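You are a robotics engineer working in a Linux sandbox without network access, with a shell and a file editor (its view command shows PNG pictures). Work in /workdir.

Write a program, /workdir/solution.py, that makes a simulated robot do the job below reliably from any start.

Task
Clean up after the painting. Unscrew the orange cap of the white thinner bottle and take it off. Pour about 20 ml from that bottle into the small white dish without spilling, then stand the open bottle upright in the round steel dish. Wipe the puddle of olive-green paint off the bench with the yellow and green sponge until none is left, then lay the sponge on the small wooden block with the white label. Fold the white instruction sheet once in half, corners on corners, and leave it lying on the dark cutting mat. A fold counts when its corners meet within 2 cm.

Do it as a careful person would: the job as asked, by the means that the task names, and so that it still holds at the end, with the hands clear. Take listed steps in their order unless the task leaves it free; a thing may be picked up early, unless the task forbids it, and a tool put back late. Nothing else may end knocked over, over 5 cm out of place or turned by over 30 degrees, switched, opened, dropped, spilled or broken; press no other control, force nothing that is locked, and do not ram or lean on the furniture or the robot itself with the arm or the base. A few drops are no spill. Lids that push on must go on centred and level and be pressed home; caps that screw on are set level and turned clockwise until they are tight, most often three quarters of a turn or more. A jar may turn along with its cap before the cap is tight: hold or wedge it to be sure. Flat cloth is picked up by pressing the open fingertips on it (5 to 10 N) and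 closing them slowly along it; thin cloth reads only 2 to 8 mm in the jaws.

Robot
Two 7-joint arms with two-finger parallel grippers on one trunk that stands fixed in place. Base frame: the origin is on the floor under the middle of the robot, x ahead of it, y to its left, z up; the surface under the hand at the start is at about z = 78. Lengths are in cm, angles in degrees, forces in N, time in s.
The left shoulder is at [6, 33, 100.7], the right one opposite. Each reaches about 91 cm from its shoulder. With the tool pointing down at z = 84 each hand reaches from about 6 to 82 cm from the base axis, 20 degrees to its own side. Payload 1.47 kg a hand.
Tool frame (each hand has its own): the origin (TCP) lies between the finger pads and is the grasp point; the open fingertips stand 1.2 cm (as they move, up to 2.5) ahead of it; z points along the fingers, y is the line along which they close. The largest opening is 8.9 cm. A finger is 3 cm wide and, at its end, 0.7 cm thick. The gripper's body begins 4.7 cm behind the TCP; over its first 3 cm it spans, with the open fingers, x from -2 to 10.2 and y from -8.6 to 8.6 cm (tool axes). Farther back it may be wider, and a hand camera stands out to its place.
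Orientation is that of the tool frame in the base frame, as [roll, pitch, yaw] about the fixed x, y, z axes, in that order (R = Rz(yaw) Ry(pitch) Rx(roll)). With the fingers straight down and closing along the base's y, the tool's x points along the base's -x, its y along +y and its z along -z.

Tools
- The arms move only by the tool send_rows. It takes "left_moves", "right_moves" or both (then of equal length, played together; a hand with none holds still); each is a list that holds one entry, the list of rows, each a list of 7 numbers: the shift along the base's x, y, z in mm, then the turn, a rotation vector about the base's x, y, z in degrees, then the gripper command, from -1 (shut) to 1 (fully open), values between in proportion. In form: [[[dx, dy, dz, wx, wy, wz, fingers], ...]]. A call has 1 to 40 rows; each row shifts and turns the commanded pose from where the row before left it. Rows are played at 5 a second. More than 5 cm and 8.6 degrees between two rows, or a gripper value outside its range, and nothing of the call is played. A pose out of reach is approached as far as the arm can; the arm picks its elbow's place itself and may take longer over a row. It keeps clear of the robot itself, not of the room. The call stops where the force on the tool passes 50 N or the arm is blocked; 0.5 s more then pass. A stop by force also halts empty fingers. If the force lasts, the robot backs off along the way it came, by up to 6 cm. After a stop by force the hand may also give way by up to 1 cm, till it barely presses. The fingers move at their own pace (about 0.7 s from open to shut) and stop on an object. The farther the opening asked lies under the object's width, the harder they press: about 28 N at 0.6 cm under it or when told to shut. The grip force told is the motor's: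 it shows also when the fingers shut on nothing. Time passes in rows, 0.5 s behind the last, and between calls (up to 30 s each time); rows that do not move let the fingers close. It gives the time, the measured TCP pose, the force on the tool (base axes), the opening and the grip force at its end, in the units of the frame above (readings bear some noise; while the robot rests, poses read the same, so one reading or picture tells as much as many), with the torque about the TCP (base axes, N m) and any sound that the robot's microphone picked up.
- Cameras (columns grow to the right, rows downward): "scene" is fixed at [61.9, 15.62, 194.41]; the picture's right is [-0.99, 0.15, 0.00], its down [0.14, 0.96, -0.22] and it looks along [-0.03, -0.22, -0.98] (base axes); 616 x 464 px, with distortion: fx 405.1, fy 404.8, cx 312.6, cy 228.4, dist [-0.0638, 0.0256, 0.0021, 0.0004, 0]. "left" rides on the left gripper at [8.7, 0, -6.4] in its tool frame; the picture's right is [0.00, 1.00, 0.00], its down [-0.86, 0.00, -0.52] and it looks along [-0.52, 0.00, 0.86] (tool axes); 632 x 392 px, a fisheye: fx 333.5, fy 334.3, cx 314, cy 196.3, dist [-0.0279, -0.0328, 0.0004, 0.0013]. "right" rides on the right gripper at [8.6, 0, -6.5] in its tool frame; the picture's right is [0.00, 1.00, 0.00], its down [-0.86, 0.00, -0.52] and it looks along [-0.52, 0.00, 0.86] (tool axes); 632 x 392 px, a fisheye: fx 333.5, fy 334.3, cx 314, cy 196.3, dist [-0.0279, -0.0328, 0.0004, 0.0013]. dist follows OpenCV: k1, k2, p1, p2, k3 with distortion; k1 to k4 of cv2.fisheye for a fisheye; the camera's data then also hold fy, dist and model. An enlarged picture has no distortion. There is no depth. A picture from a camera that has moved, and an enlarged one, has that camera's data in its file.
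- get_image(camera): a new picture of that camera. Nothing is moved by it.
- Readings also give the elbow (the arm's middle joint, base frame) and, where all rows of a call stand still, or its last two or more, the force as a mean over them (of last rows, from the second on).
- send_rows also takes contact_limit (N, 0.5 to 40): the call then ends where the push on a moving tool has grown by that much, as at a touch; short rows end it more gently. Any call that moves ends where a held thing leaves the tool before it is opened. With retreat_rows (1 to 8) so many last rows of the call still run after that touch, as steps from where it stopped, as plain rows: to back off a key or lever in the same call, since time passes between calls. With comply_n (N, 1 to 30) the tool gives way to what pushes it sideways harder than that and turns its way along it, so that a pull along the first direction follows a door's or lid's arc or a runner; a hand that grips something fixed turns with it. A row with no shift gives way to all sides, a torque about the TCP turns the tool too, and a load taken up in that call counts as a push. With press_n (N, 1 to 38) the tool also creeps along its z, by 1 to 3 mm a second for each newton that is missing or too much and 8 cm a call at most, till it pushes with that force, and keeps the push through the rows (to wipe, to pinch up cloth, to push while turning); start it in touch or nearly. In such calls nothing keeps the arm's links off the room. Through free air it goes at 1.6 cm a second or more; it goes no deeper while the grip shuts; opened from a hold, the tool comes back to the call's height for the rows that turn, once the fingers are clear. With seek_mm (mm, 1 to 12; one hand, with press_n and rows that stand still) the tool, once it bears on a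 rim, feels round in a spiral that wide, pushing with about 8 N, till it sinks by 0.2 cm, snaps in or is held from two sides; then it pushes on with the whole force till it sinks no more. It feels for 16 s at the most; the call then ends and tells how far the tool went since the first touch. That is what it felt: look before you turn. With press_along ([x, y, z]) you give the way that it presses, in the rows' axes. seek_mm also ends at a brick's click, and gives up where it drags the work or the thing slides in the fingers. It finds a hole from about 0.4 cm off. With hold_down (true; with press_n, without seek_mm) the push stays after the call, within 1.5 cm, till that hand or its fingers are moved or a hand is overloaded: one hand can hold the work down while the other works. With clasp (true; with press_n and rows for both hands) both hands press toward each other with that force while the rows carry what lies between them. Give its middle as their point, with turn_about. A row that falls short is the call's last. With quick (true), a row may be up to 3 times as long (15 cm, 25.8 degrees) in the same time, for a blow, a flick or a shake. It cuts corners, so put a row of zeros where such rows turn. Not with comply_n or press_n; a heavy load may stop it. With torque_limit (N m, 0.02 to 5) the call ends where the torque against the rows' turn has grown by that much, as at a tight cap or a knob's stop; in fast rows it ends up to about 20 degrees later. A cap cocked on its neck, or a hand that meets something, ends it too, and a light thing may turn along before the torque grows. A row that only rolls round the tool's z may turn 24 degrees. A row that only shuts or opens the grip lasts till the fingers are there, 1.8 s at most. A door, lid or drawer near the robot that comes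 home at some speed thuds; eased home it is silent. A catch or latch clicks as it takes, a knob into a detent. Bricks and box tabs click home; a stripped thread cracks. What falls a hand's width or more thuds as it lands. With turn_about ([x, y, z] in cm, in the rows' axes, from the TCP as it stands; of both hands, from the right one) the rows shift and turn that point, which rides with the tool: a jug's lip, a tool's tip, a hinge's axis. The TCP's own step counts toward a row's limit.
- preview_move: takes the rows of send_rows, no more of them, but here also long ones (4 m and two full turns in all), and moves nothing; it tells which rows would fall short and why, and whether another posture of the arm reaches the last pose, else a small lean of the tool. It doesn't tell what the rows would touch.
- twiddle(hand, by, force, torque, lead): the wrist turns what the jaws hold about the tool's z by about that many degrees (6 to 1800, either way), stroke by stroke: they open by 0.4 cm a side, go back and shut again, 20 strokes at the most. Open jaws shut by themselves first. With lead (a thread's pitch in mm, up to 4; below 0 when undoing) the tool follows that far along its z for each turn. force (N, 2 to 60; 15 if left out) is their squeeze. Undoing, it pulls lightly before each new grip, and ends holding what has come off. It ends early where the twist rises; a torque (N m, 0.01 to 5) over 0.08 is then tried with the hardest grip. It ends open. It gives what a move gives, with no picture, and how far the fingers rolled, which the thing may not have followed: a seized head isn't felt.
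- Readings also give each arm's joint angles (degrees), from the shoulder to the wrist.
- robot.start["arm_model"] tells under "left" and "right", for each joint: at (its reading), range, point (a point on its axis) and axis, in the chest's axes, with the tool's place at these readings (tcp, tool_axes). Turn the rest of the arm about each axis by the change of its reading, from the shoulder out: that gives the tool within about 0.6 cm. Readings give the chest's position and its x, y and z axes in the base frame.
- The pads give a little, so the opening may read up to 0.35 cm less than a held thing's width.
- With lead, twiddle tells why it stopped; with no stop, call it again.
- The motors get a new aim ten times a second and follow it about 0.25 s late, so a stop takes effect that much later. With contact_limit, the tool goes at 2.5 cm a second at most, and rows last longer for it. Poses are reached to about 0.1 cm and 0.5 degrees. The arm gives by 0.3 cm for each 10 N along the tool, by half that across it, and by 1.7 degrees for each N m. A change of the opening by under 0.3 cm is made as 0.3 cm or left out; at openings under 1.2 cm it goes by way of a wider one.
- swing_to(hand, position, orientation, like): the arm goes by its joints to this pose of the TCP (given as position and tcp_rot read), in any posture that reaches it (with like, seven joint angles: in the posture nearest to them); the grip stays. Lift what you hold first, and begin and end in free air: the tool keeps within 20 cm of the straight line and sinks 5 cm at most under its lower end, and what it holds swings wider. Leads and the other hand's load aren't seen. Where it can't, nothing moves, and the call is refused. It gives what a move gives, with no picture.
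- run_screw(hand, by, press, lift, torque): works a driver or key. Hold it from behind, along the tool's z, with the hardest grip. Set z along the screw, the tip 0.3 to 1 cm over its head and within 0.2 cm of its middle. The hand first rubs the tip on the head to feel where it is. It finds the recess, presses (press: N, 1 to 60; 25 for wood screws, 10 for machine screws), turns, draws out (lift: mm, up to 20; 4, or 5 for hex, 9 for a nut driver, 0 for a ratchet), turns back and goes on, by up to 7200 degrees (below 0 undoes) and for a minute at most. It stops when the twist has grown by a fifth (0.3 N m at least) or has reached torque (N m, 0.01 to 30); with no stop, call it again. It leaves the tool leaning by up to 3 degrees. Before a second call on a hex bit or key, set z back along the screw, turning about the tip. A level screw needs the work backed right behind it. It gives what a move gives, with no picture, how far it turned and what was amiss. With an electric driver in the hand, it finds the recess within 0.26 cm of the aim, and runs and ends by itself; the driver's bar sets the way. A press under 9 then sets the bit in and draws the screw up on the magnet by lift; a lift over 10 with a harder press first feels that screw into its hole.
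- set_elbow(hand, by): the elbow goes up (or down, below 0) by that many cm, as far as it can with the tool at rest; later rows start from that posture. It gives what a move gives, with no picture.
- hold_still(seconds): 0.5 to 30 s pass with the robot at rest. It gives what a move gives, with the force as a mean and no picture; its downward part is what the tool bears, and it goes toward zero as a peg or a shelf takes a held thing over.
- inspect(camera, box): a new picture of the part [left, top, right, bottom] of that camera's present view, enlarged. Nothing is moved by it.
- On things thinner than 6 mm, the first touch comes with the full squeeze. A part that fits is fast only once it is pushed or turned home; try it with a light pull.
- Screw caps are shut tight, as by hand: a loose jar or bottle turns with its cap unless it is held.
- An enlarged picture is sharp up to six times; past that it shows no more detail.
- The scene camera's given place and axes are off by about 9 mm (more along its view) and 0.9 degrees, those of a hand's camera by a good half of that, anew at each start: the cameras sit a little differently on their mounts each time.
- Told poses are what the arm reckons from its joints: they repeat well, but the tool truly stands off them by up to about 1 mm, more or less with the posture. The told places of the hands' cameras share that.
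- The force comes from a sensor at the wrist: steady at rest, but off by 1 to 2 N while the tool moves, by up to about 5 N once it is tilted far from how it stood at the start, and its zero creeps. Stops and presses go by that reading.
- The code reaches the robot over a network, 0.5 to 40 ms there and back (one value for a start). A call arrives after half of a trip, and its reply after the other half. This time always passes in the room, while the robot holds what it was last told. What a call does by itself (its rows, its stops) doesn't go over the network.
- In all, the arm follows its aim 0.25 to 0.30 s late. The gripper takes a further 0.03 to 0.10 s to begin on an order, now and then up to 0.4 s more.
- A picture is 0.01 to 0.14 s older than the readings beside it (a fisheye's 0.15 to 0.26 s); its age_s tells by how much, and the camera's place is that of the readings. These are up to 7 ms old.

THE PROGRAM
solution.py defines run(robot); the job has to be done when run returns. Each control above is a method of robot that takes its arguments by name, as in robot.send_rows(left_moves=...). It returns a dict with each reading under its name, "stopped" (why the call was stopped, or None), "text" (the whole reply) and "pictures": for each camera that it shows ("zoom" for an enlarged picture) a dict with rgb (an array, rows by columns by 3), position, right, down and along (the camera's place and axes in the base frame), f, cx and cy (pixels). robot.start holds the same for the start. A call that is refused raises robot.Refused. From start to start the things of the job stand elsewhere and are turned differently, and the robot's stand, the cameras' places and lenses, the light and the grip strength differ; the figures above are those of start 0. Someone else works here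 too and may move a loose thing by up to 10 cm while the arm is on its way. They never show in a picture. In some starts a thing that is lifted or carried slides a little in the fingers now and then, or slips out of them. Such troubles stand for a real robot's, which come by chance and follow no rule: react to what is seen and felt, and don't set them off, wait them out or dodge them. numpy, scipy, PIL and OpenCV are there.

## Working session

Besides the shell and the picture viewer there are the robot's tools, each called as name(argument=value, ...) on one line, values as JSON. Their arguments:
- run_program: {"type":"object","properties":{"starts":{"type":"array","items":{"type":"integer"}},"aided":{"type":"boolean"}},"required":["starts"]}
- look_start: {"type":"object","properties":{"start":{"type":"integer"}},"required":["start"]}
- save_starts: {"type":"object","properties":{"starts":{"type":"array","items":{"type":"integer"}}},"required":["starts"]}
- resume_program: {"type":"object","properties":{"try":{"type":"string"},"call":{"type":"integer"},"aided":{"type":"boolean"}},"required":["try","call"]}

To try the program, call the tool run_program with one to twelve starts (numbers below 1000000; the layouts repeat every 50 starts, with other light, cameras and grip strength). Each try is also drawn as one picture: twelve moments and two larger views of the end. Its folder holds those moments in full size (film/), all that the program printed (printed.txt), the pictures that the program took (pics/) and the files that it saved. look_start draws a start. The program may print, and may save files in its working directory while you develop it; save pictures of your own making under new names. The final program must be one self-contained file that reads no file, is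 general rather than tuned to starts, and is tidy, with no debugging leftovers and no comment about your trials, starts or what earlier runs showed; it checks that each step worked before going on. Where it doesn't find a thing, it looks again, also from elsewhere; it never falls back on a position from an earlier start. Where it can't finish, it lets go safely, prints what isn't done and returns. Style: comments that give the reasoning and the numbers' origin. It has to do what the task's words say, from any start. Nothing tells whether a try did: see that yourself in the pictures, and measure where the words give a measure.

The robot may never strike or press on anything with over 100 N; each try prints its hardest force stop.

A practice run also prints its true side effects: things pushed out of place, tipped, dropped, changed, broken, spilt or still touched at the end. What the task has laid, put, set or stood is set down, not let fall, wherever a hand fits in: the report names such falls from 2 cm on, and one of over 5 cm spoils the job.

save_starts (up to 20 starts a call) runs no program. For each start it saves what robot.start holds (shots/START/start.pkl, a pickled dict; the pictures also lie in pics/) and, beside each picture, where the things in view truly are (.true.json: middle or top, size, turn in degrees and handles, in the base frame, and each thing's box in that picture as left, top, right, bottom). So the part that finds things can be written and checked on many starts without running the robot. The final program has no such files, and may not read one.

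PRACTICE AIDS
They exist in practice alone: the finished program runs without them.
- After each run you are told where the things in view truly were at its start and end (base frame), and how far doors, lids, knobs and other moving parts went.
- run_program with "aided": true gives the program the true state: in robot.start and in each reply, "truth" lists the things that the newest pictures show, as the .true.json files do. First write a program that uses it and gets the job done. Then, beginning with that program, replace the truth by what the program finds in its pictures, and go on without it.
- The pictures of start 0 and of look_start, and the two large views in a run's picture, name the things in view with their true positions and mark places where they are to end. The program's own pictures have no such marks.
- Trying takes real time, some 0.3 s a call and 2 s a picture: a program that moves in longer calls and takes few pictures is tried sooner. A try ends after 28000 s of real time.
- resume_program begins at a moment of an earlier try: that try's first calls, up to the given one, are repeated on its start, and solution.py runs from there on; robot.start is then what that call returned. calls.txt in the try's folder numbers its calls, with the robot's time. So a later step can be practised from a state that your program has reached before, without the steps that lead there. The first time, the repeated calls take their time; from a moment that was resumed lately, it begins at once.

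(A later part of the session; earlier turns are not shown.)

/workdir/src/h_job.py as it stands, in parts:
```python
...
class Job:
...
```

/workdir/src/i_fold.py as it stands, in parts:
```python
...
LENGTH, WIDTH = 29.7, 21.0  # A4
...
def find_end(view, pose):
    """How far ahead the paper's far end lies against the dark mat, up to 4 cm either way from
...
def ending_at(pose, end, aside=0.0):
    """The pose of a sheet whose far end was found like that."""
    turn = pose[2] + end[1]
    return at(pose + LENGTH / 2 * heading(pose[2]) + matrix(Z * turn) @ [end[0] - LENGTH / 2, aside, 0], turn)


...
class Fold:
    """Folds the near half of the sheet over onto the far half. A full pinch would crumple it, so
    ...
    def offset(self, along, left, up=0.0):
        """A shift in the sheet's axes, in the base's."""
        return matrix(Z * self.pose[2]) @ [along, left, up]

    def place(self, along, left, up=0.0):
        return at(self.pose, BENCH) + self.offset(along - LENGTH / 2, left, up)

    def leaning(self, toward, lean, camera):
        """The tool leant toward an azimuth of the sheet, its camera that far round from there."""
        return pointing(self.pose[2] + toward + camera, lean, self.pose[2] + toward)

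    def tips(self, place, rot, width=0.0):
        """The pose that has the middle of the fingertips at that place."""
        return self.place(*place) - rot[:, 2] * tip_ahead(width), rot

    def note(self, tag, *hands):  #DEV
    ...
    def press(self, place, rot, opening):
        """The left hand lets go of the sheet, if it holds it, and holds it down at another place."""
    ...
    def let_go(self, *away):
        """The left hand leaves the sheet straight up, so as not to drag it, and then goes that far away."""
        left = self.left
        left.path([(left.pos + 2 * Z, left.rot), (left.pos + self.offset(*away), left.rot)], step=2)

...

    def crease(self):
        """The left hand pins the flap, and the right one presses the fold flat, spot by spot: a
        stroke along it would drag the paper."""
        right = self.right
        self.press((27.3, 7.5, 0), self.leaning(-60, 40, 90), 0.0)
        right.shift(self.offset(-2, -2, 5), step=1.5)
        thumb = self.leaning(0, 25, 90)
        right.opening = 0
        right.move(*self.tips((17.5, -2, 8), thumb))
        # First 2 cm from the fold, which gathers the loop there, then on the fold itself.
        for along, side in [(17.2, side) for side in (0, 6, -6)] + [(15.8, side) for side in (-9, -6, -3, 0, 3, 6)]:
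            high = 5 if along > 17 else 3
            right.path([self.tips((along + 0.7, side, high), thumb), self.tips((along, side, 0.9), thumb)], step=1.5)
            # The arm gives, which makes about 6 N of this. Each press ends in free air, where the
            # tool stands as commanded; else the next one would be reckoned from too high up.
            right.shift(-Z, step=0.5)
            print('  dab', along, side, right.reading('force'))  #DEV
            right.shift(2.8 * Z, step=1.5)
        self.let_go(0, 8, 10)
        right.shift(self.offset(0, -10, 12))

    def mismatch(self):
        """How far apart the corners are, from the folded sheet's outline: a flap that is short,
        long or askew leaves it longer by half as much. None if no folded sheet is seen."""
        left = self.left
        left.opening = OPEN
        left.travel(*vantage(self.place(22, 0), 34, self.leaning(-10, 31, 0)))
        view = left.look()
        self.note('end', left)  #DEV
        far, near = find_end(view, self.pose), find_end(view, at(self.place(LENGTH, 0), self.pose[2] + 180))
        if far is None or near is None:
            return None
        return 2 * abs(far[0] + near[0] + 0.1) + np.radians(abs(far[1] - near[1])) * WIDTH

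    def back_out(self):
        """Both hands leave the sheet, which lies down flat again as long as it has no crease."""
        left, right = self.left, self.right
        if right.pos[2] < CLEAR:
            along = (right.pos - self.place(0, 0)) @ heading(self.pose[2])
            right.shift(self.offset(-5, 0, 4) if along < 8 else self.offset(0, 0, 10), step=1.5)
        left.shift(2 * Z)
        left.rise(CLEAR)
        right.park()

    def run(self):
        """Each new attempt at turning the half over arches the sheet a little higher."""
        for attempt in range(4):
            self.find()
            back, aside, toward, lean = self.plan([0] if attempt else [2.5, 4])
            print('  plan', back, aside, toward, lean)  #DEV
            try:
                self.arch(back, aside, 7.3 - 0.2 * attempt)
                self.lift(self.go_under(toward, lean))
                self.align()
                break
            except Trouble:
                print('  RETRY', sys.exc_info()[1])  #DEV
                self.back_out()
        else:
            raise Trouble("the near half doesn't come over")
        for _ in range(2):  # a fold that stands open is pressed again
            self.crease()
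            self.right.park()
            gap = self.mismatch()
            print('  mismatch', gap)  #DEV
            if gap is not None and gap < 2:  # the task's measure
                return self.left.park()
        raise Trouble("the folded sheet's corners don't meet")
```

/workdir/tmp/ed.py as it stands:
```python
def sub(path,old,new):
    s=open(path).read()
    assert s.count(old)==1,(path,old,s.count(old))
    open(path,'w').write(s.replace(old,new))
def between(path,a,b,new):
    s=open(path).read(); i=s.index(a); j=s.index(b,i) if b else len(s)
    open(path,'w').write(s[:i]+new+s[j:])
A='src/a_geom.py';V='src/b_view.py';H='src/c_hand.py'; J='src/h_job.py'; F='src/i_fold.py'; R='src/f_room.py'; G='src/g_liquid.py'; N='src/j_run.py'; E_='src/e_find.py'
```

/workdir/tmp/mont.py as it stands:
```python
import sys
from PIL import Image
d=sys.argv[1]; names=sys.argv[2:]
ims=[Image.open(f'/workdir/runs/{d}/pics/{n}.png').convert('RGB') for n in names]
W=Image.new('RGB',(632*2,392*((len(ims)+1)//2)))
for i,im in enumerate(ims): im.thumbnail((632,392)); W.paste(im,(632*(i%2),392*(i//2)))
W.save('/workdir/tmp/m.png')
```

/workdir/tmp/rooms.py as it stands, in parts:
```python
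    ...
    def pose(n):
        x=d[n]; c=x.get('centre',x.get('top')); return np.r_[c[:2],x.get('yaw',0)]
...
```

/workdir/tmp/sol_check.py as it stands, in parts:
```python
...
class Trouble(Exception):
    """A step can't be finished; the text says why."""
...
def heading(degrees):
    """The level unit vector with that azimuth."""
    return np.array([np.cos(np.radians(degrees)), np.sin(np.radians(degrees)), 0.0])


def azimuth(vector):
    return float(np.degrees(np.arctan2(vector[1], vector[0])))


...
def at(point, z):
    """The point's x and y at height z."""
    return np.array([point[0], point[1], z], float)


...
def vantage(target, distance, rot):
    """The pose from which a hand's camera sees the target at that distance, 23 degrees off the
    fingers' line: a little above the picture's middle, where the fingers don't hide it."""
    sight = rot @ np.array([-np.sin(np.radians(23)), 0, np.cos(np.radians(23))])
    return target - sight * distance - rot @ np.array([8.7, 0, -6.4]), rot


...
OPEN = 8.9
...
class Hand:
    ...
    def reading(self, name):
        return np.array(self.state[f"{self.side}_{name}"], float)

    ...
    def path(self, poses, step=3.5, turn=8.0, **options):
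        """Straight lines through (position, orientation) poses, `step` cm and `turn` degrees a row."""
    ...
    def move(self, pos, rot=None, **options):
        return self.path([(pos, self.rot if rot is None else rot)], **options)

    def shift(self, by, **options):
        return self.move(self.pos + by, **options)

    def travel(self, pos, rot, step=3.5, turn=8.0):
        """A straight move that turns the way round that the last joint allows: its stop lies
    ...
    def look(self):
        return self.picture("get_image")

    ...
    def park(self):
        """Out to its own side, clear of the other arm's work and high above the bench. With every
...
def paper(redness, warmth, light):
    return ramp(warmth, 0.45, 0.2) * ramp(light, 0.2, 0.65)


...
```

View /workdir/tmp/m.png

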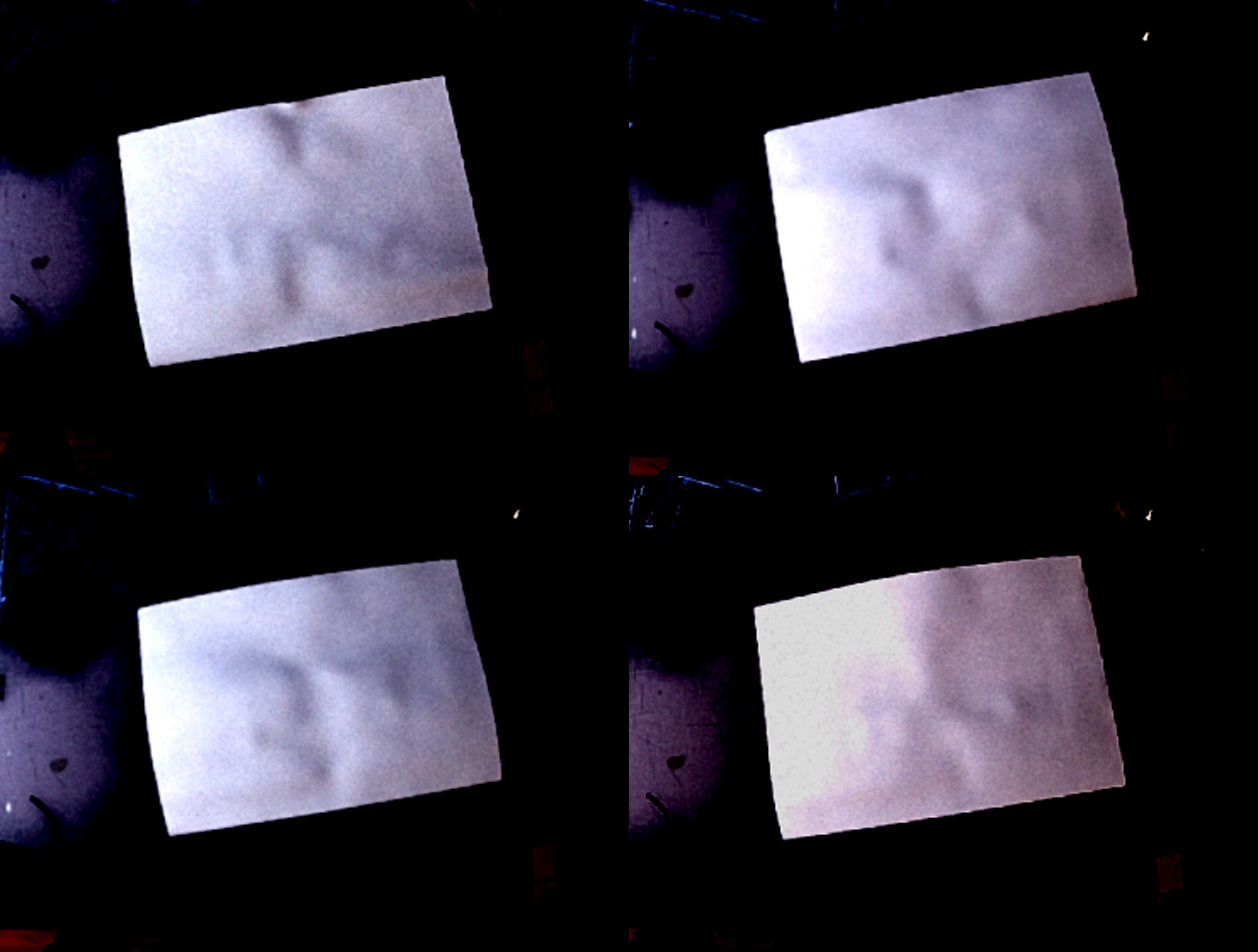

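```bash
cd /workdir; cat exp_fold14.py | head -40; cat dev.py | head -40; cat tmp/dev_solution.py; tail -n 3 runs/046_start10014/calls.txt
```

```text
import sys; sys.path.insert(0,'/workdir')
from lib import *
def run(robot):
    b=Bot(robot)
    sc=robot.start['pictures']['scene']
    mid,u,v,yaw=sheet_frame(b)
    S=lambda s,y,z=0: mid+u*s+v*y+Z*z
    p=S(4.5,0)
    b.path('left',yawpath(b.pos('left'),[p[0],p[1],92],0,yaw+180))
    b.move('left',[p[0],p[1],80.5])
    M0=wrench(b,'left')[1]
    b.move('left',[p[0],p[1],78],step=0.5,contact_limit=3)
    b.move('left',b.pos('left')-2*u-1.5*v,step=0.5,press_n=3); sheet(b)
    mid,u,v,yaw=sheet_frame(b)
    level(b,'left',M0)
    b.jaws('left',cmd(7.2),n=6,press_n=8); b.show('left'); sheet(b)
    RB=lean(yaw,45,-90); d=u
    b.path('right',yawpath(b.pos('right'),[34,-12,100],0,-90),grip=-1)
    b.move('right',at_tip(S(-5,0,8),RB),RB)
    b.move('right',at_tip(S(-2.5,0,0.75),RB),RB); b.pic('right')
    b.move('right',b.pos('right')+d*3.6,step=1); b.show('right'); b.pic('right')
    b.move('left',b.pos('left')+Z*2,step=1); b.move('left',b.pos('left')+Z*6+u*2+v*2,grip=-1);  sheet(b); b.pic('right')
    f,u,v,yaw=far_frame(b); mid=f-u*29.5; folderr(b)
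    RA=lean(yaw-65,40,270)
    b.move('left',at_tip(S(20,7.5,6),RA),RA);b.move('left',at_tip(S(20,7.5,1.5),RA),RA); b.move('left',b.pos('left')-2*Z,step=0.5,contact_limit=4); b.move('left',b.pos('left')-0.3*Z); b.show('left')
    RB=lean(yaw,45,-90)
    b.move('right',at_tip(S(3,0,2.5),RB),RB,step=1); folderr(b)
    RB=lean(yaw,40,-180)
    b.move('right',at_tip(S(3.5,0,3.5),RB),RB,step=1); folderr(b)
    b.move('right',at_tip(S(3.5,0,3.5),RB,8.9),RB,grip=1); b.jaws('right',1); folderr(b); b.pic('right')
    for s,z in [(7,5),(10,7.5)]:
        b.move('right',at_tip(S(s,0,z),RB,8.9),RB,step=1); folderr(b,(s,z))
    b.move('left',b.pos('left')+Z*2,step=1); b.move('left',b.pos('left')+Z*6+v*10)
    for s,z in [(15,8.5),(19,7.5),(22.5,4.5),(23.5,1.5)]:
        b.move('right',at_tip(S(s,0,z),RB,8.9),RB,step=1)
    folderr(b); b.pic('right')
    C=np.array(b.truth('instruction sheet')['own_corners']); e=(C[2]+C[3]-C[0]-C[1])/2; e[2]=0
    b.move('right',b.pos('right')+e,step=0.5); folderr(b)
    b.move('right',b.pos('right')-Z*1.5,step=0.4,contact_limit=3); folderr(b); b.pic('right')
    f,u,v,yaw=far_frame(b); mid=f-u*29.5
import sys,time
sys.path.insert(0,'/workdir/src')
from c_hand import *
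np.set_printoptions(precision=2,suppress=True,linewidth=170)
def hands(robot):
    st=dict(robot.start); L,R=Hand(robot,st,'left'),Hand(robot,st,'right')
    for h in (L,R): h.opening=0 if h.reading('gripper_force')>10 else h.width
    return st,L,R
def tr(st,name):
    for t in st.get('truth',[]):
        if t['name']==name: return t
def show(h,tag=''):
    print(tag,h.side,'t',h.state['time_s'],'p',h.pos,'F',h.reading('force'),'w',h.width,'q',h.reading('joint angles').round())
def ortho(view,c,half,z=78,res=0.05):
    g=np.arange(-half,half,res); P=np.stack(np.broadcast_arrays(c[0]+g[:,None],c[1]+g[None,:],z),-1)
    return view.colours(P)
def save(name,rgb): cv2.imwrite(name,np.ascontiguousarray(rgb[:,:,::-1]))
import sys; sys.path.insert(0,'/workdir')
import devmain
def run(robot): devmain.whole(robot)
287 547.6 s swing_to
288 548.4 s send_rows
289 549.1 s send_rows
```

```bash
cd /workdir; cat > exp_smooth.py <<'EOF'
import sys; sys.path.insert(0,'/workdir')
from dev import *
from i_fold import *
def run(robot):
    st=robot.start
    st.setdefault('pictures',{})
    for s in ('left','right'): st['pictures'].update(robot.get_image(camera=s)['pictures'])
    j=Job(robot); f=Fold(j); L,R=j.left,j.right
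    L.opening=OPEN; R.opening=0
    def corners(tag):
        r=robot.get_image(camera='scene'); t=[t for t in r['truth'] if t['name']=='instruction sheet']
        if not t: print(tag,'none'); return
        c=np.array(t[0]['own_corners']); print(tag,(c[:2]-c[:1:-1]).round(1).tolist(),'mid z',t[0]['middle'][2], t[0].get('size')); return c
    c=corners('start'); turn=azimuth(c[3]-c[2])-90; far=(c[2]+c[3])/2
    f.pose=at(far-LENGTH/2*heading(turn),turn)
    thumb=f.leaning(0,25,90)
    R.travel(*f.tips((20,0,12),thumb))
    for tag,spots in (('dents',[(19,0),(21.5,0),(24,0),(21.5,-3),(21.5,3)]),('edge',[(26.5,0),(28.7,0),(28.7,-3),(28.7,3)]),('corner',[(24,-8),(28.5,-6),(28.5,-9)]),('fold',[(15.5,-9),(15.5,-6),(15.5,9)])):
        for a,s in spots:
            R.path([f.tips((a,s,3.5),thumb),f.tips((a,s,0.9),thumb)],step=1.5); R.shift(-Z,step=0.5); R.shift(2.8*Z,step=1.5)
        R.path([f.tips((a,s,10),thumb),f.tips((10,-20,16),thumb)]); corners(tag); R.move(*f.tips((20,0,10),thumb))
    R.park(); robot.hold_still(seconds=10); corners('end')
EOF
cat > solution.py <<'EOF'
import sys; sys.path.insert(0,'/workdir')
import exp_smooth
def run(robot): exp_smooth.run(robot)
EOF
```

```text
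(no output)
```

resume_program(try="046_start10012", call=278, aided=true)

```text
start 10012: the program crashed; ended at 518 s after 3 calls; force stops 0; side effects: none; picture: runs/047_start10012/film.png
truly, at the start (base frame, cm): thinner bottle middle [46.4, -40.6, 83.8], turned 5.0 degrees; white mixing dish middle [33.2, 1.7, 79.1], turned 176.0 degrees; dish top [53.2, 31.1, 79.4], turned 102.0 degrees; sponge middle [37.4, 23.2, 79.6]; wooden display base middle [35.9, -17.9, 78.9], turned -64.0 degrees; instruction sheet middle [70.7, -2.5, 78.3], its own corners [[55.2, 6.8, 78.0], [56.7, -13.9, 78.0], [86.1, -11.8, 78.3], [84.6, 8.9, 78.4]], 100% lying open; cutting mat top [80.3, -1.2, 78.3], turned -90.0 degrees; thinner cap middle [46.4, -40.6, 89.2], turned 5.0 degrees; steel parts dish middle [53.2, 31.1, 80.1], turned 102.0 degrees; narrow sprue middle [74.8, 20.7, 78.7], turned -90.0 degrees
truly, at the end (base frame, cm): thinner bottle middle [53.0, 31.1, 85.2], turned -72.0 degrees; white mixing dish middle [33.2, 1.7, 79.1], turned 176.0 degrees; dish top [53.2, 31.1, 79.4], turned 102.0 degrees; sponge middle [36.0, -18.1, 81.3]; wooden display base middle [35.9, -17.9, 78.9], turned -64.0 degrees; instruction sheet middle [74.7, -4.5, 78.6], its own corners [[81.2, 6.3, 78.7], [82.5, -14.3, 79.4], [82.4, -14.6, 78.3], [81.4, 6.2, 78.4]], 52% lying open; cutting mat top [80.3, -1.2, 78.3], turned -90.0 degrees; thinner cap middle [40.0, 45.1, 78.7], turned -55.0 degrees; steel parts dish middle [53.2, 31.1, 80.1], turned 102.0 degrees; timer dial middle [62.5, -38.5, 82.8], turned to 0.0 degrees (shut 0.0, open 355.0); wooden stirrer middle [60.7, 55.5, 78.1], turned -88.0 degrees; kitchen timer middle [62.5, -38.5, 79.7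], turned -90.0 degrees; yellow paint brush middle [64.2, 54.0, 78.2], turned -96.0 degrees; tweezer leg middle [58.7, -70.9, 78.4], turned to -0.0 degrees (shut 0.0, open 6.0); steel tweezers middle [59.3, -71.7, 78.4], turned -90.0 degrees; pencil middle [65.0, -62.5, 78.4], turned -2.0 degrees
truly, parts that move: timer dial turns from 0 (shut) to 355 (open) degrees: 0 at the start, 0 to 0 on the way, 0 at the end; lamp head turns from -25 (shut) to 45 (open) degrees: 0 at the start, 0 to 0 on the way, 0 at the end; left mouse button turns from 0 (shut) to 2 (open) degrees: -0 at the start, -0 to -0 on the way, -0 at the end; right mouse button turns from 0 (shut) to 2 (open) degrees: -0 at the start, -0 to -0 on the way, -0 at the end; tweezer leg turns from 0 (shut) to 6 (open) degrees: -0 at the start, -0 to -0 on the way, -0 at the end; nipper handle turns from 0 (shut) to 18 (open) degrees: -0 at the start, -0 to -0 on the way, -0 at the end
Traceback (most recent call last):
  File "solution.py", line 3, in run
    def run(robot): exp_smooth.run(robot)
                    ~~~~~~~~~~~~~~^^^^^^^
  File "/workdir/exp_smooth.py", line 14, in run
    c=corners('start'); turn=azimuth(c[3]-c[2])-90; far=(c[2]+c[3])/2
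  File "/workdir/exp_smooth.py", line 13, in corners
    c=np.array(t[0]['own_corners']); print(tag,(c[:2]-c[:1:-1]).round(1).tolist(),'mid z',t[0]['middle'][2], t[0].get('size')); return c
                                                                                          ~~~~^^^^^^^^^^
KeyError: 'middle'
```

```bash
cd /workdir; sed -i "s/,'mid z',t\[0\]\['middle'\]\[2\], t\[0\].get('size'))/, {k:v for k,v in t[0].items() if k not in ('name','own_corners','box')})/" exp_smooth.py
```

```text
(no output)
```

resume_program(try="046_start10012", call=278, aided=true)

```text
start 10012: the program ran to its end; ended at 626 s after 65 calls; force stops 0; side effects: none; picture: runs/048_start10012/film.png
truly, at the start (base frame, cm): thinner bottle middle [46.4, -40.6, 83.8], turned 5.0 degrees; white mixing dish middle [33.2, 1.7, 79.1], turned 176.0 degrees; dish top [53.2, 31.1, 79.4], turned 102.0 degrees; sponge middle [37.4, 23.2, 79.6]; wooden display base middle [35.9, -17.9, 78.9], turned -64.0 degrees; instruction sheet middle [70.7, -2.5, 78.3], its own corners [[55.2, 6.8, 78.0], [56.7, -13.9, 78.0], [86.1, -11.8, 78.3], [84.6, 8.9, 78.4]], 100% lying open; cutting mat top [80.3, -1.2, 78.3], turned -90.0 degrees; thinner cap middle [46.4, -40.6, 89.2], turned 5.0 degrees; steel parts dish middle [53.2, 31.1, 80.1], turned 102.0 degrees; narrow sprue middle [74.8, 20.7, 78.7], turned -90.0 degrees
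truly, at the end (base frame, cm): thinner bottle middle [53.0, 31.1, 85.2], turned -72.0 degrees; white mixing dish middle [33.2, 1.7, 79.1], turned 176.0 degrees; dish top [53.2, 31.1, 79.4], turned 102.0 degrees; sponge middle [36.0, -18.1, 81.3]; wooden display base middle [35.9, -17.9, 78.9], turned -64.0 degrees; instruction sheet middle [74.9, -4.3, 78.5], its own corners [[81.4, 6.6, 78.5], [82.8, -14.0, 78.3], [82.7, -14.2, 78.3], [81.4, 6.5, 78.4]], 52% lying open; cutting mat top [80.3, -1.2, 78.3], turned -90.0 degrees; thinner cap middle [40.0, 45.1, 78.7], turned -55.0 degrees; steel parts dish middle [53.2, 31.1, 80.1], turned 102.0 degrees; timer dial middle [62.5, -38.5, 82.8], turned to 0.0 degrees (shut 0.0, open 355.0); wooden stirrer middle [60.7, 55.5, 78.1], turned -88.0 degrees; kitchen timer middle [62.5, -38.5, 79.7], turned -90.0 degrees; yellow paint brush middle [64.2, 54.0, 78.2], turned -96.0 degrees; tweezer leg middle [58.7, -70.9, 78.4], turned to -0.0 degrees (shut 0.0, open 6.0); steel tweezers middle [59.3, -71.7, 78.4], turned -90.0 degrees; pencil middle [65.0, -62.5, 78.4], turned -2.0 degrees
truly, parts that move: timer dial turns from 0 (shut) to 355 (open) degrees: 0 at the start, 0 to 0 on the way, 0 at the end; tweezer leg turns from 0 (shut) to 6 (open) degrees: -0 at the start, -0 to -0 on the way, -0 at the end; left mouse button turns from 0 (shut) to 2 (open) degrees: -0 at the start, -0 to -0 on the way, -0 at the end; right mouse button turns from 0 (shut) to 2 (open) degrees: -0 at the start, -0 to -0 on the way, -0 at the end; nipper handle turns from 0 (shut) to 18 (open) degrees: -0 at the start, -0 to -0 on the way, -0 at the end
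start [[-0.2, 0.1, 0.3], [0.1, 0.3, 1.1]] {'centre': [74.7, -4.5, 78.6], 'corners': [[82.4, -14.6, 78.3], [81.2, 6.3, 78.7], [66.7, 5.4, 78.7], [67.9, -15.3, 78.9]], 'top_z': 79.4, 'lies_open': 0.52}
dents [[0.0, 0.1, 0.3], [0.1, 0.3, 1.2]] {'centre': [74.6, -4.5, 78.5], 'corners': [[82.4, -14.5, 78.3], [81.1, 6.4, 78.7], [66.5, 5.4, 78.7], [67.9, -15.4, 78.9]], 'top_z': 79.5, 'lies_open': 0.52}
edge [[-0.1, 0.1, 0.1], [0.1, 0.2, 0.0]] {'centre': [74.6, -4.5, 78.5], 'corners': [[82.3, -14.5, 78.3], [81.0, 6.4, 78.5], [66.4, 5.4, 78.7], [67.8, -15.4, 78.9]], 'top_z': 79.2, 'lies_open': 0.52}
corner [[0.0, 0.1, 0.1], [0.1, 0.2, 0.0]] {'centre': [74.6, -4.5, 78.5], 'corners': [[82.3, -14.5, 78.3], [81.2, 6.3, 78.5], [66.6, 5.5, 78.7], [67.8, -15.3, 78.9]], 'top_z': 79.2, 'lies_open': 0.51}
fold [[0.0, 0.1, 0.1], [0.1, 0.2, 0.0]] {'centre': [74.9, -4.3, 78.5], 'corners': [[82.7, -14.2, 78.3], [81.4, 6.6, 78.5], [66.8, 5.6, 78.6], [68.2, -15.1, 79.0]], 'top_z': 79.2, 'lies_open': 0.52}
end [[0.0, 0.1, 0.1], [0.1, 0.2, 0.0]] {'centre': [74.9, -4.3, 78.5], 'corners': [[82.7, -14.2, 78.3], [81.4, 6.6, 78.5], [66.8, 5.6, 78.6], [68.2, -15.1, 79.0]], 'top_z': 79.2, 'lies_open': 0.52}
```

```bash
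cd /workdir; python - <<'EOF'
import sys; sys.path.insert(0,'tmp')
from ed import *
between(F,'    def crease(self):','    def mismatch(self):','''    def dab(self, hand, rot, along, side, high=3):
        """The shut fingers press one spot flat; the arm gives, which makes about 6 N of this. It
        ends in free air, where the tool stands as commanded, so that the next one starts true."""
        hand.path([self.tips((along + 0.7, side, high), rot), self.tips((along, side, 0.9), rot)], step=1.5)
        hand.shift(-Z, step=0.5)
        print('  dab', along, side, hand.reading('force'), (hand.pos - self.tips((along, side, 0), rot)[0]).round(1), hand.reading('elbow'))  #DEV
        hand.shift(2.8 * Z, step=1.5)

    def crease(self):
        """The left hand pins the flap, and the right one presses the fold flat, spot by spot: a
        stroke along it would drag the paper."""
        left, right = self.left, self.right
        self.press((27.3, 7.5, 0), self.leaning(-60, 40, 90), 0.0)
        right.shift(self.offset(-2, -2, 5), step=1.5)
        thumb = self.leaning(0, 25, 90)
        right.opening = 0
        right.move(*self.tips((17.5, -2, 8), thumb))
        for side in 0, 6, -6:  # 2 cm from the fold first, which gathers the loop there
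            self.dab(right, thumb, 17.2, side, high=5)
        for side in range(-9, 7, 3):
            self.dab(right, thumb, 15.8, side)
        right.shift(self.offset(0, -10, 12))
        right.park()
        # Where the fingers went under it, the flap's edge may have a kink that holds a corner up.
        left.shift(2.8 * Z, step=1.5)
        for side in 3, 0, -3:
            self.dab(left, self.leaning(-50, 40, 90), 28.5, side)
        self.let_go(-4, 8, 10)

''')
sub(F,'''            self.crease()
            self.right.park()
''','''            self.crease()
''')
s=open('exp_smooth.py').read()
s=s[:s.index("    for tag,spots")]+'''    R.move(*f.tips((19,0,8),thumb)); L.travel(*f.tips((24,14,14),f.leaning(-30,33,0)))
    f.crease(); print(f.mismatch()); L.park(); corners('end')
'''
open('exp_smooth.py','w').write(s)
EOF
```

```text
(no output)
```

resume_program(try="046_start10012", call=278, aided=true)

```text
start 10012: the program ran to its end; ended at 608 s after 60 calls; force stops 0; side effects: none; picture: runs/049_start10012/film.png
truly, at the start (base frame, cm): thinner bottle middle [46.4, -40.6, 83.8], turned 5.0 degrees; white mixing dish middle [33.2, 1.7, 79.1], turned 176.0 degrees; dish top [53.2, 31.1, 79.4], turned 102.0 degrees; sponge middle [37.4, 23.2, 79.6]; wooden display base middle [35.9, -17.9, 78.9], turned -64.0 degrees; instruction sheet middle [70.7, -2.5, 78.3], its own corners [[55.2, 6.8, 78.0], [56.7, -13.9, 78.0], [86.1, -11.8, 78.3], [84.6, 8.9, 78.4]], 100% lying open; cutting mat top [80.3, -1.2, 78.3], turned -90.0 degrees; thinner cap middle [46.4, -40.6, 89.2], turned 5.0 degrees; steel parts dish middle [53.2, 31.1, 80.1], turned 102.0 degrees; narrow sprue middle [74.8, 20.7, 78.7], turned -90.0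 degrees
truly, at the end (base frame, cm): thinner bottle middle [53.0, 31.1, 85.2], turned -72.0 degrees; white mixing dish middle [33.2, 1.7, 79.1], turned 176.0 degrees; dish top [53.2, 31.1, 79.4], turned 102.0 degrees; sponge middle [36.0, -18.1, 81.3]; wooden display base middle [35.9, -17.9, 78.9], turned -64.0 degrees; instruction sheet middle [74.8, -4.5, 78.6], its own corners [[81.1, 6.4, 78.7], [82.8, -14.2, 79.2], [82.7, -14.4, 78.3], [81.2, 6.3, 78.4]], 52% lying open; cutting mat top [80.3, -1.2, 78.3], turned -90.0 degrees; thinner cap middle [40.0, 45.1, 78.7], turned -55.0 degrees; steel parts dish middle [53.2, 31.1, 80.1], turned 102.0 degrees; timer dial middle [62.5, -38.5, 82.8], turned to 0.0 degrees (shut 0.0, open 355.0); wooden stirrer middle [60.7, 55.5, 78.1], turned -88.0 degrees; kitchen timer middle [62.5, -38.5, 79.7], turned -90.0 degrees; yellow paint brush middle [64.2, 54.0, 78.2], turned -96.0 degrees; tweezer leg middle [58.7, -70.9, 78.4], turned to -0.0 degrees (shut 0.0, open 6.0); steel tweezers middle [59.3, -71.7, 78.4], turned -90.0 degrees; pencil middle [65.0, -62.5, 78.4], turned -2.0 degrees
truly, parts that move: timer dial turns from 0 (shut) to 355 (open) degrees: 0 at the start, 0 to 0 on the way, 0 at the end; tweezer leg turns from 0 (shut) to 6 (open) degrees: -0 at the start, -0 to -0 on the way, -0 at the end; left mouse button turns from 0 (shut) to 2 (open) degrees: -0 at the start, -0 to -0 on the way, -0 at the end; right mouse button turns from 0 (shut) to 2 (open) degrees: -0 at the start, -0 to -0 on the way, -0 at the end; scroll wheel turns from 0 (shut) to 360 (open) degrees: 0 at the start, 0 to 0 on the way, 0 at the end
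start [[-0.2, 0.1, 0.3], [0.1, 0.3, 1.1]] {'centre': [74.7, -4.5, 78.6], 'corners': [[82.4, -14.6, 78.3], [81.2, 6.3, 78.7], [66.7, 5.4, 78.7], [67.9, -15.3, 78.9]], 'top_z': 79.4, 'lies_open': 0.52}
  STOP left 9 (left hand): the force on the tool changed by as much as was asked; the commanded pose now li
  press [-1.3 -0.6  5.4] [ 32.91  27.7  112.18]
  dab 17.2 0 [-1.6 -1.1  5.9] [0.  0.1 0.3] [ 27.   -24.11 119.8 ]
  dab 17.2 6 [ 0.  -0.5  4. ] [ 0.1 -0.   0.4] [ 27.4  -21.6  117.91]
  dab 17.2 -6 [-1.6 -0.6  6. ] [-0.   0.1  0.4] [ 26.69 -26.91 121.2 ]
  dab 15.8 -9 [-0.7 -0.4  4. ] [0.  0.1 0.3] [ 25.8  -28.11 122.4 ]
  dab 15.8 -6 [-1.2 -0.5  4.8] [0.1 0.1 0.3] [ 26.   -26.97 121.9 ]
  dab 15.8 -3 [-1.8 -1.   6.8] [ 0.1 -0.   0.4] [ 26.21 -25.69 121.29]
  dab 15.8 0 [-0.1 -0.7  4.6] [0.  0.1 0.4] [ 26.29 -24.4  120.71]
  dab 15.8 3 [-0.7 -0.5  4.4] [0.  0.  0.4] [ 26.6  -23.21 119.82]
  dab 15.8 6 [-0.3 -0.6  5. ] [0.1 0.  0.4] [ 26.8  -21.9  118.79]
  dab 28.5 3 [-4.3  0.   7.6] [ 0.1 -0.   0.5] [ 32.6   23.61 110.2 ]
  dab 28.5 0 [-3.3  0.1  7.4] [ 0.1 -0.1  0.5] [ 32.4  21.7 108.5]
  dab 28.5 -3 [-3.3  0.5  6.7] [ 0.1 -0.1  0.5] [ 32.4  20.4 106.1]
  end [[29.4, 10.6, 0.7], [30.1, -10.0, 1.2], [30.0, -10.2, 0.3], [29.5, 10.5, 0.4]] [0.33 0.93]
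  end 0.36 0.1 2.22
  end 0.45 -0.1 1.89
0.3209513171631431
  swing left [ 23. -40. -37. 125. -23.  90.  -7.] [-15. -30. -12. 126.  -6.  84. -25.]
end [[-0.1, 0.1, 0.3], [0.1, 0.2, 0.9]] {'centre': [74.8, -4.5, 78.6], 'corners': [[82.7, -14.4, 78.3], [81.1, 6.4, 78.7], [66.6, 5.3, 78.7], [68.2, -15.4, 79.0]], 'top_z': 79.4, 'lies_open': 0.52}
```

```bash
cd /workdir; python - <<'EOF'
s=open('exp_smooth.py').read()
s=s[:s.index("    R.move(*f.tips((19,0,8)")]+'''    for a,s in [(29.3,3),(29.3,0),(29.3,-3),(28.2,0),(27,0),(25.5,0),(24,0)]:
        f.dab(R,thumb,a,s,3.5); corners((a,s))
'''
s=s.replace("camera='scene'","camera='scene' if tag=='start' else 'right'").replace(", {k:v for k,v in t[0].items() if k not in ('name','own_corners','box')})",", t[0]['top_z'])")
open('exp_smooth.py','w').write(s)
EOF
python tmp/mont.py 049_start10012 $(ls runs/049_start10012/pics | grep left.png | tail -n 1 | sed 's/.png//')
```

```text
(no output)
```

resume_program(try="046_start10012", call=278, aided=true)

```text
start 10012: the program ran to its end; ended at 550 s after 32 calls; force stops 0; side effects: none; picture: runs/050_start10012/film.png
truly, at the start (base frame, cm): thinner bottle middle [46.4, -40.6, 83.8], turned 5.0 degrees; white mixing dish middle [33.2, 1.7, 79.1], turned 176.0 degrees; dish top [53.2, 31.1, 79.4], turned 102.0 degrees; sponge middle [37.4, 23.2, 79.6]; wooden display base middle [35.9, -17.9, 78.9], turned -64.0 degrees; instruction sheet middle [70.7, -2.5, 78.3], its own corners [[55.2, 6.8, 78.0], [56.7, -13.9, 78.0], [86.1, -11.8, 78.3], [84.6, 8.9, 78.4]], 100% lying open; cutting mat top [80.3, -1.2, 78.3], turned -90.0 degrees; thinner cap middle [46.4, -40.6, 89.2], turned 5.0 degrees; steel parts dish middle [53.2, 31.1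, 80.1], turned 102.0 degrees; narrow sprue middle [74.8, 20.7, 78.7], turned -90.0 degrees
truly, at the end (base frame, cm): thinner bottle middle [53.0, 31.1, 85.2], turned -72.0 degrees; white mixing dish middle [33.2, 1.7, 79.1], turned 176.0 degrees; dish top [53.2, 31.1, 79.4], turned 102.0 degrees; sponge middle [36.0, -18.1, 81.3]; wooden display base middle [35.9, -17.9, 78.9], turned -64.0 degrees; instruction sheet middle [74.8, -4.4, 78.5], its own corners [[81.5, 6.3, 78.5], [82.5, -14.4, 78.3], [82.4, -14.6, 78.3], [81.6, 6.2, 78.4]], 52% lying open; cutting mat top [80.3, -1.2, 78.3], turned -90.0 degrees; thin wire coil middle [88.4, -4.2, 78.4], turned -90.0 degrees; thick wire coil middle [89.3, -8.8, 78.4], turned -90.0 degrees; thin black wire middle [90.0, 0.7, 78.3]; grey silencer middle [92.9, -5.0, 79.0], turned -90.0 degrees; long black tubing middle [88.2, 8.4, 78.4]; brown brush cap middle [87.9, -18.8, 81.7], turned -94.0 degrees; black rubber tyre middle [83.7, 12.2, 79.0]; glass cement bottle middle [87.9, -18.8, 80.6], turned -94.0 degrees; blue sprue nippers middle [80.9, -23.1, 78.7], turned -90.0 degrees
truly, parts that move: timer dial turns from 0 (shut) to 355 (open) degrees: 0 at the start, 0 to 0 on the way, 0 at the end; tweezer leg turns from 0 (shut) to 6 (open) degrees: -0 at the start, -0 to -0 on the way, -0 at the end; left mouse button turns from 0 (shut) to 2 (open) degrees: -0 at the start, -0 to -0 on the way, -0 at the end
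start [[-0.2, 0.1, 0.3], [0.1, 0.3, 1.1]] 79.4
  dab 29.3 3 [-0.3  0.   3.6] [0.1 0.1 0.3] [ 32.91 -21.19 105.1 ]
(29.3, 3) [[-0.1, 0.1, 0.3], [0.1, 0.3, 1.1]] 79.4
  dab 29.3 0 [-0.4  0.   3.5] [ 0.1 -0.   0.4] [ 33.01 -22.89 108.1 ]
(29.3, 0) [[-0.2, 0.1, 0.1], [0.1, 0.2, 0.2]] 79.5
  dab 29.3 -3 [-0.8 -0.1  4.7] [ 0.1 -0.   0.4] [ 32.99 -24.5  109.9 ]
(29.3, -3) [[-0.1, 0.1, 0.1], [0.1, 0.2, 0.1]] 79.4
  dab 28.2 0 [-0.3  0.2  3.2] [0.1 0.  0.4] [ 32.49 -23.2  109.89]
(28.2, 0) [[-0.1, 0.1, 0.1], [0.0, 0.2, 0.2]] 79.4
  dab 27 0 [-0.5 -0.2  3.6] [ 0.  -0.   0.4] [ 32.   -23.42 111.6 ]
(27, 0) [[-0.1, 0.1, 0.1], [0.1, 0.2, 0.2]] 79.4
  dab 25.5 0 [-0.5 -0.4  3.8] [0.  0.  0.4] [ 31.29 -23.49 113.3 ]
(25.5, 0) [[-0.1, 0.1, 0.1], [0.1, 0.2, 0.2]] 79.4
  dab 24 0 [-0.4 -0.7  4.2] [0.1 0.  0.3] [ 30.5  -23.69 114.81]
(24, 0) [[-0.1, 0.1, 0.1], [0.1, 0.2, 0.0]] 79.4
```

```bash
cd /workdir; python - <<'EOF'
import sys; sys.path.insert(0,'tmp')
from ed import *
sub(F,'''        left.shift(2.8 * Z, step=1.5)
        for side in 3, 0, -3:
            self.dab(left, self.leaning(-50, 40, 90), 28.5, side)
''','''        left.shift(2.8 * Z, step=1.5)
        for side in 2.5, 0, -2.5:
            self.dab(left, self.leaning(-15, 42, 90), LENGTH - 0.1, side)  # leant that far to reach it
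''')
s=open('exp_smooth.py').read()
s=s[:s.index("    for a,s in [(29.3,3)")]+'''    R.move(*f.tips((19,0,8),thumb)); L.travel(*f.tips((24,14,14),f.leaning(-30,33,0)))
    f.crease(); print(f.mismatch()); L.park(); corners('start')
'''
open('exp_smooth.py','w').write(s)
EOF
```

```text
(no output)
```

resume_program(try="046_start10012", call=278, aided=true)

```text
start 10012: the program ran to its end; ended at 606 s after 60 calls; force stops 0; side effects: none; picture: runs/051_start10012/film.png
truly, at the start (base frame, cm): thinner bottle middle [46.4, -40.6, 83.8], turned 5.0 degrees; white mixing dish middle [33.2, 1.7, 79.1], turned 176.0 degrees; dish top [53.2, 31.1, 79.4], turned 102.0 degrees; sponge middle [37.4, 23.2, 79.6]; wooden display base middle [35.9, -17.9, 78.9], turned -64.0 degrees; instruction sheet middle [70.7, -2.5, 78.3], its own corners [[55.2, 6.8, 78.0], [56.7, -13.9, 78.0], [86.1, -11.8, 78.3], [84.6, 8.9, 78.4]], 100% lying open; cutting mat top [80.3, -1.2, 78.3], turned -90.0 degrees; thinner cap middle [46.4, -40.6, 89.2], turned 5.0 degrees; steel parts dish middle [53.2, 31.1, 80.1], turned 102.0 degrees; narrow sprue middle [74.8, 20.7, 78.7], turned -90.0 degrees
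truly, at the end (base frame, cm): thinner bottle middle [53.0, 31.1, 85.2], turned -72.0 degrees; white mixing dish middle [33.2, 1.7, 79.1], turned 176.0 degrees; dish top [53.2, 31.1, 79.4], turned 102.0 degrees; sponge middle [36.0, -18.1, 81.3]; wooden display base middle [35.9, -17.9, 78.9], turned -64.0 degrees; instruction sheet middle [74.7, -4.5, 78.5], its own corners [[81.1, 6.4, 78.5], [82.6, -14.3, 78.3], [82.5, -14.5, 78.3], [81.2, 6.3, 78.4]], 52% lying open; cutting mat top [80.3, -1.2, 78.3], turned -90.0 degrees; thinner cap middle [40.0, 45.1, 78.7], turned -55.0 degrees; steel parts dish middle [53.2, 31.1, 80.1], turned 102.0 degrees; timer dial middle [62.5, -38.5, 82.8], turned to 0.0 degrees (shut 0.0, open 355.0); wooden stirrer middle [60.7, 55.5, 78.1], turned -88.0 degrees; kitchen timer middle [62.5, -38.5, 79.7], turned -90.0 degrees; yellow paint brush middle [64.2, 54.0, 78.2], turned -96.0 degrees; tweezer leg middle [58.7, -70.9, 78.4], turned to -0.0 degrees (shut 0.0, open 6.0); steel tweezers middle [59.3, -71.7, 78.4], turned -90.0 degrees; pencil middle [65.0, -62.5, 78.4], turned -2.0 degrees
truly, parts that move: timer dial turns from 0 (shut) to 355 (open) degrees: 0 at the start, 0 to 0 on the way, 0 at the end; tweezer leg turns from 0 (shut) to 6 (open) degrees: -0 at the start, -0 to -0 on the way, -0 at the end; left mouse button turns from 0 (shut) to 2 (open) degrees: -0 at the start, -0 to -0 on the way, -0 at the end; right mouse button turns from 0 (shut) to 2 (open) degrees: -0 at the start, -0 to -0 on the way, -0 at the end; scroll wheel turns from 0 (shut) to 360 (open) degrees: 0 at the start, 0 to 0 on the way, 0 at the end
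start [[-0.2, 0.1, 0.3], [0.1, 0.3, 1.1]] 79.4
  STOP left 9 (left hand): the force on the tool changed by as much as was asked; the commanded pose now li
  press [-1.4 -0.3  5.8] [ 32.9   27.68 112.19]
  dab 17.2 0 [-1.5 -1.2  6.1] [-0.   0.2  0.4] [ 27.02 -24.1  119.9 ]
  dab 17.2 6 [-0.3 -0.4  4. ] [0.1 0.  0.4] [ 27.41 -21.62 118.  ]
  dab 17.2 -6 [-1.9 -0.6  6. ] [0.  0.1 0.4] [ 26.7  -26.79 121.21]
  dab 15.8 -9 [-1.  -0.3  4.7] [ 0.1 -0.   0.3] [ 25.78 -28.19 122.38]
  dab 15.8 -6 [-1.6 -0.6  6.4] [ 0.1 -0.   0.4] [ 25.99 -27.   121.9 ]
  dab 15.8 -3 [-0.5 -0.5  5. ] [0.1 0.1 0.4] [ 26.19 -25.61 121.3 ]
  dab 15.8 0 [ 0.  -0.3  4.8] [0.1 0.1 0.3] [ 26.39 -24.42 120.69]
  dab 15.8 3 [-0.6 -0.8  5.3] [0.1 0.  0.4] [ 26.61 -23.2  119.8 ]
  dab 15.8 6 [0.4 0.5 3.6] [0.1 0.1 0.4] [ 26.88 -21.91 118.8 ]
  dab 29.599999999999998 2.5 [-3.6  0.7  5.3] [ 0.1 -0.   0.5] [ 28.1   14.41 107.69]
  dab 29.599999999999998 0 [-3.5  0.3  5.2] [ 0.1 -0.1  0.4] [ 28.22  13.81 105.79]
  dab 29.599999999999998 -2.5 [-1.3 -0.6  3.7] [ 0.  -0.1  0.5] [ 28.4   13.69 104.  ]
  end [[29.4, 10.6, 0.5], [29.9, -10.1, 0.3], [29.8, -10.3, 0.3], [29.5, 10.5, 0.4]] [0.17 0.22]
  end 0.33 0.05 1.23
  end 0.45 -0.05 1.56
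0.3209513171631431
  swing left [ 36. -48. -43. 123. -30.  94.   1.] [-15. -30. -12. 126.  -6.  84. -25.]
start [[-0.1, 0.1, 0.1], [0.1, 0.2, 0.0]] 79.4
```

```bash
cd /workdir; python - <<'EOF'
import sys; sys.path.insert(0,'tmp')
from ed import *
between(F,'    def crease(self):','    def back_out(self):','''    def crease(self):
        """The left hand pins the flap, and the right one presses the fold flat, spot by spot: a
        stroke along it would drag the paper."""
        right = self.right
        self.press((27.3, 7.5, 0), self.leaning(-60, 40, 90), 0.0)
        right.shift(self.offset(-2, -2, 5), step=1.5)
        thumb = self.leaning(0, 25, 90)
        right.opening = 0
        right.move(*self.tips((17.5, -2, 8), thumb))
        for side in 0, 6, -6:  # 2 cm from the fold first, which gathers the loop there
            self.dab(thumb, 17.2, side, high=5)
        for side in range(-9, 7, 3):
            self.dab(thumb, 15.8, side)
        self.let_go(0, 8, 10)
        right.shift(self.offset(0, -10, 12))
        right.park()

    def flatten_edge(self):
        """Where the fingers went under it, the flap's edge may have a kink that holds a corner up."""
        right, thumb = self.right, self.leaning(10, 42, 90)  # leant that far to reach the edge
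        right.travel(*self.tips((24, 0, 14), thumb))
        for side in -2.5, 0, 2.5:
            self.dab(thumb, LENGTH - 0.1, side)
        right.shift(self.offset(-8, -8, 12))
        right.park()

    def corners_meet(self):
        """Whether the sheet lies folded with its corners within the task's 2 cm. This shows in its
        outline: a flap that is short, long or askew leaves it longer by half as much."""
        left = self.left
        left.opening = OPEN
        left.travel(*vantage(self.place(22, 0), 34, self.leaning(-10, 31, 0)))
        view = left.look()
        self.note('end', left)  #DEV
        left.park()
        far, near = find_end(view, self.pose), find_end(view, at(self.place(LENGTH, 0), self.pose[2] + 180))
        if far is None or near is None:
            return False
        self.pose = ending_at(self.pose, far)
        print('  mismatch', 2 * abs(far[0] + near[0] + 0.1) + np.radians(abs(far[1] - near[1])) * WIDTH)  #DEV
        return 2 * abs(far[0] + near[0] + 0.1) + np.radians(abs(far[1] - near[1])) * WIDTH < 2

''')
between(F,'    def dab(self,','    def crease(self):','''    def dab(self, rot, along, side, high=3):
        """The shut right fingers press one spot flat; the arm gives, which makes about 5 N of this.
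        It ends in free air, where the tool stands as commanded, so that the next one starts true."""
        right = self.right
        right.path([self.tips((along + 0.7, side, high), rot), self.tips((along, side, 0.9), rot)], step=1.5)
        right.shift(-Z, step=0.5)
        print('  dab', along, side, right.reading('force'), (right.pos - self.tips((along, side, 0), rot)[0]).round(1), right.reading('elbow'))  #DEV
        right.shift(2.8 * Z, step=1.5)

''')
between(F,'        for _ in range(2):  # a fold that stands open',None,'''        for _ in range(2):  # a fold that stands open is pressed again
            self.crease()
            if self.corners_meet():
                self.flatten_edge()
                if self.corners_meet():
                    return
        raise Trouble("the folded sheet's corners don't meet")
''')
s=open('exp_smooth.py').read()
s=s[:s.index("    R.travel(*f.tips((20,0,12)")]+'''    f.flatten_edge(); corners('start')
'''
open('exp_smooth.py','w').write(s)
EOF
tail -n 25 src/i_fold.py
```

```text
        right.park()

    def run(self):
        """Each new attempt at turning the half over arches the sheet a little higher."""
        for attempt in range(4):
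            self.find()
            back, aside, toward, lean = self.plan([0] if attempt else [2.5, 4])
            print('  plan', back, aside, toward, lean)  #DEV
            try:
                self.arch(back, aside, 7.3 - 0.2 * attempt)
                self.lift(self.go_under(toward, lean))
                self.align()
                break
            except Trouble:
                print('  RETRY', sys.exc_info()[1])  #DEV
                self.back_out()
        else:
            raise Trouble("the near half doesn't come over")
        for _ in range(2):  # a fold that stands open is pressed again
            self.crease()
            if self.corners_meet():
                self.flatten_edge()
                if self.corners_meet():
                    return
        raise Trouble("the folded sheet's corners don't meet")
```

resume_program(try="046_start10014", call=289, aided=true)

```text
start 10014: the program ran to its end; ended at 573 s after 17 calls; force stops 0; side effects: none; picture: runs/052_start10014/film.png
truly, at the start (base frame, cm): thinner bottle middle [35.9, -47.4, 83.8], turned -171.0 degrees; white mixing dish middle [31.5, -13.2, 79.1], turned -75.0 degrees; dish top [39.0, 38.8, 79.4], turned -84.0 degrees; sponge middle [48.9, 17.9, 79.6]; wooden display base middle [29.1, -32.0, 78.9], turned -141.0 degrees; instruction sheet middle [65.7, -2.5, 78.3], its own corners [[50.2, 6.8, 78.0], [51.7, -13.9, 78.0], [81.1, -11.8, 78.3], [79.6, 8.9, 78.4]], 100% lying open; cutting mat top [75.3, -1.2, 78.3], turned -90.0 degrees; thinner cap middle [35.9, -47.4, 89.2], turned -171.0 degrees; curved black tubing middle [65.0, 13.8, 78.4]; narrow sprue middle [69.8, 20.7, 78.7], turned -90.0 degrees; tweezer leg middle [53.7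, -70.9, 78.4], turned to -0.0 degrees (shut 0.0, open 6.0); steel tweezers middle [54.3, -71.7, 78.4], turned -90.0 degrees; left mouse button middle [65.3, -25.0, 81.0], turned to -0.0 degrees (shut 0.0, open 2.0); black rubber tyre middle [78.7, 12.2, 79.0]; black computer mouse middle [63.0, -26.9, 80.1], turned -87.0 degrees; right mouse button middle [65.6, -28.5, 81.0], turned to -0.0 degrees (shut 0.0, open 2.0)
truly, at the end (base frame, cm): thinner bottle middle [38.9, 38.6, 85.2], turned 135.0 degrees; white mixing dish middle [31.5, -13.2, 79.1], turned -75.0 degrees; dish top [39.0, 38.8, 79.4], turned -84.0 degrees; sponge middle [29.3, -31.9, 81.3]; wooden display base middle [29.1, -32.0, 78.9], turned -141.0 degrees; instruction sheet middle [72.1, -4.9, 78.7], its own corners [[78.5, 5.9, 78.4], [79.9, -14.8, 79.2], [80.1, -14.6, 78.3], [78.3, 6.1, 78.3]], 52% lying open; cutting mat top [75.3, -1.2, 78.3], turned -90.0 degrees; steel parts dish middle [39.0, 38.8, 80.1], turned -84.0 degrees; thinner cap middle [46.5, 53.5, 78.7], turned 160.0 degrees; timer dial middle [57.5, -38.5, 82.8], turned to 0.0 degrees (shut 0.0, open 355.0); wooden stirrer middle [55.7, 55.5, 78.1], turned -88.0 degrees; kitchen timer middle [57.5, -38.5, 79.7], turned -90.0 degrees; yellow paint brush middle [59.2, 54.0, 78.2], turned -96.0 degrees; pencil middle [60.0, -62.5, 78.4], turned -2.0 degrees; tweezer leg middle [53.7, -70.9, 78.4], turned to -0.0 degrees (shut 0.0, open 6.0); steel tweezers middle [54.3, -71.7, 78.4], turned -90.0 degrees
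truly, parts that move: tweezer leg turns from 0 (shut) to 6 (open) degrees: -0 at the start, -0 to -0 on the way, -0 at the end; left mouse button turns from 0 (shut) to 2 (open) degrees: -0 at the start, -0 to -0 on the way, -0 at the end; right mouse button turns from 0 (shut) to 2 (open) degrees: -0 at the start, -0 to -0 on the way, -0 at the end; lamp head turns from -25 (shut) to 45 (open) degrees: 0 at the start, 0 to 0 on the way, 0 at the end; timer dial turns from 0 (shut) to 355 (open) degrees: 0 at the start, 0 to 0 on the way, 0 at the end; nipper handle turns from 0 (shut) to 18 (open) degrees: -0 at the start, -0 to -0 on the way, -0 at the end
start [[0.2, -0.2, 0.1], [-0.1, -0.2, 0.9]] 79.9
  dab 29.599999999999998 -2.5 [-2.8 -3.6  8.4] [ 0.1 -0.   0.6] [ 30.51 -24.01 114.9 ]
  dab 29.599999999999998 0 [-2.6 -2.9  8. ] [ 0.1 -0.   0.6] [ 30.3  -22.61 114.4 ]
  dab 29.599999999999998 2.5 [-2.2 -3.6  6.8] [0.2 0.1 0.6] [ 30.1  -21.41 113.7 ]
start [[0.2, -0.2, 0.1], [-0.2, -0.2, 0.9]] 79.9
```

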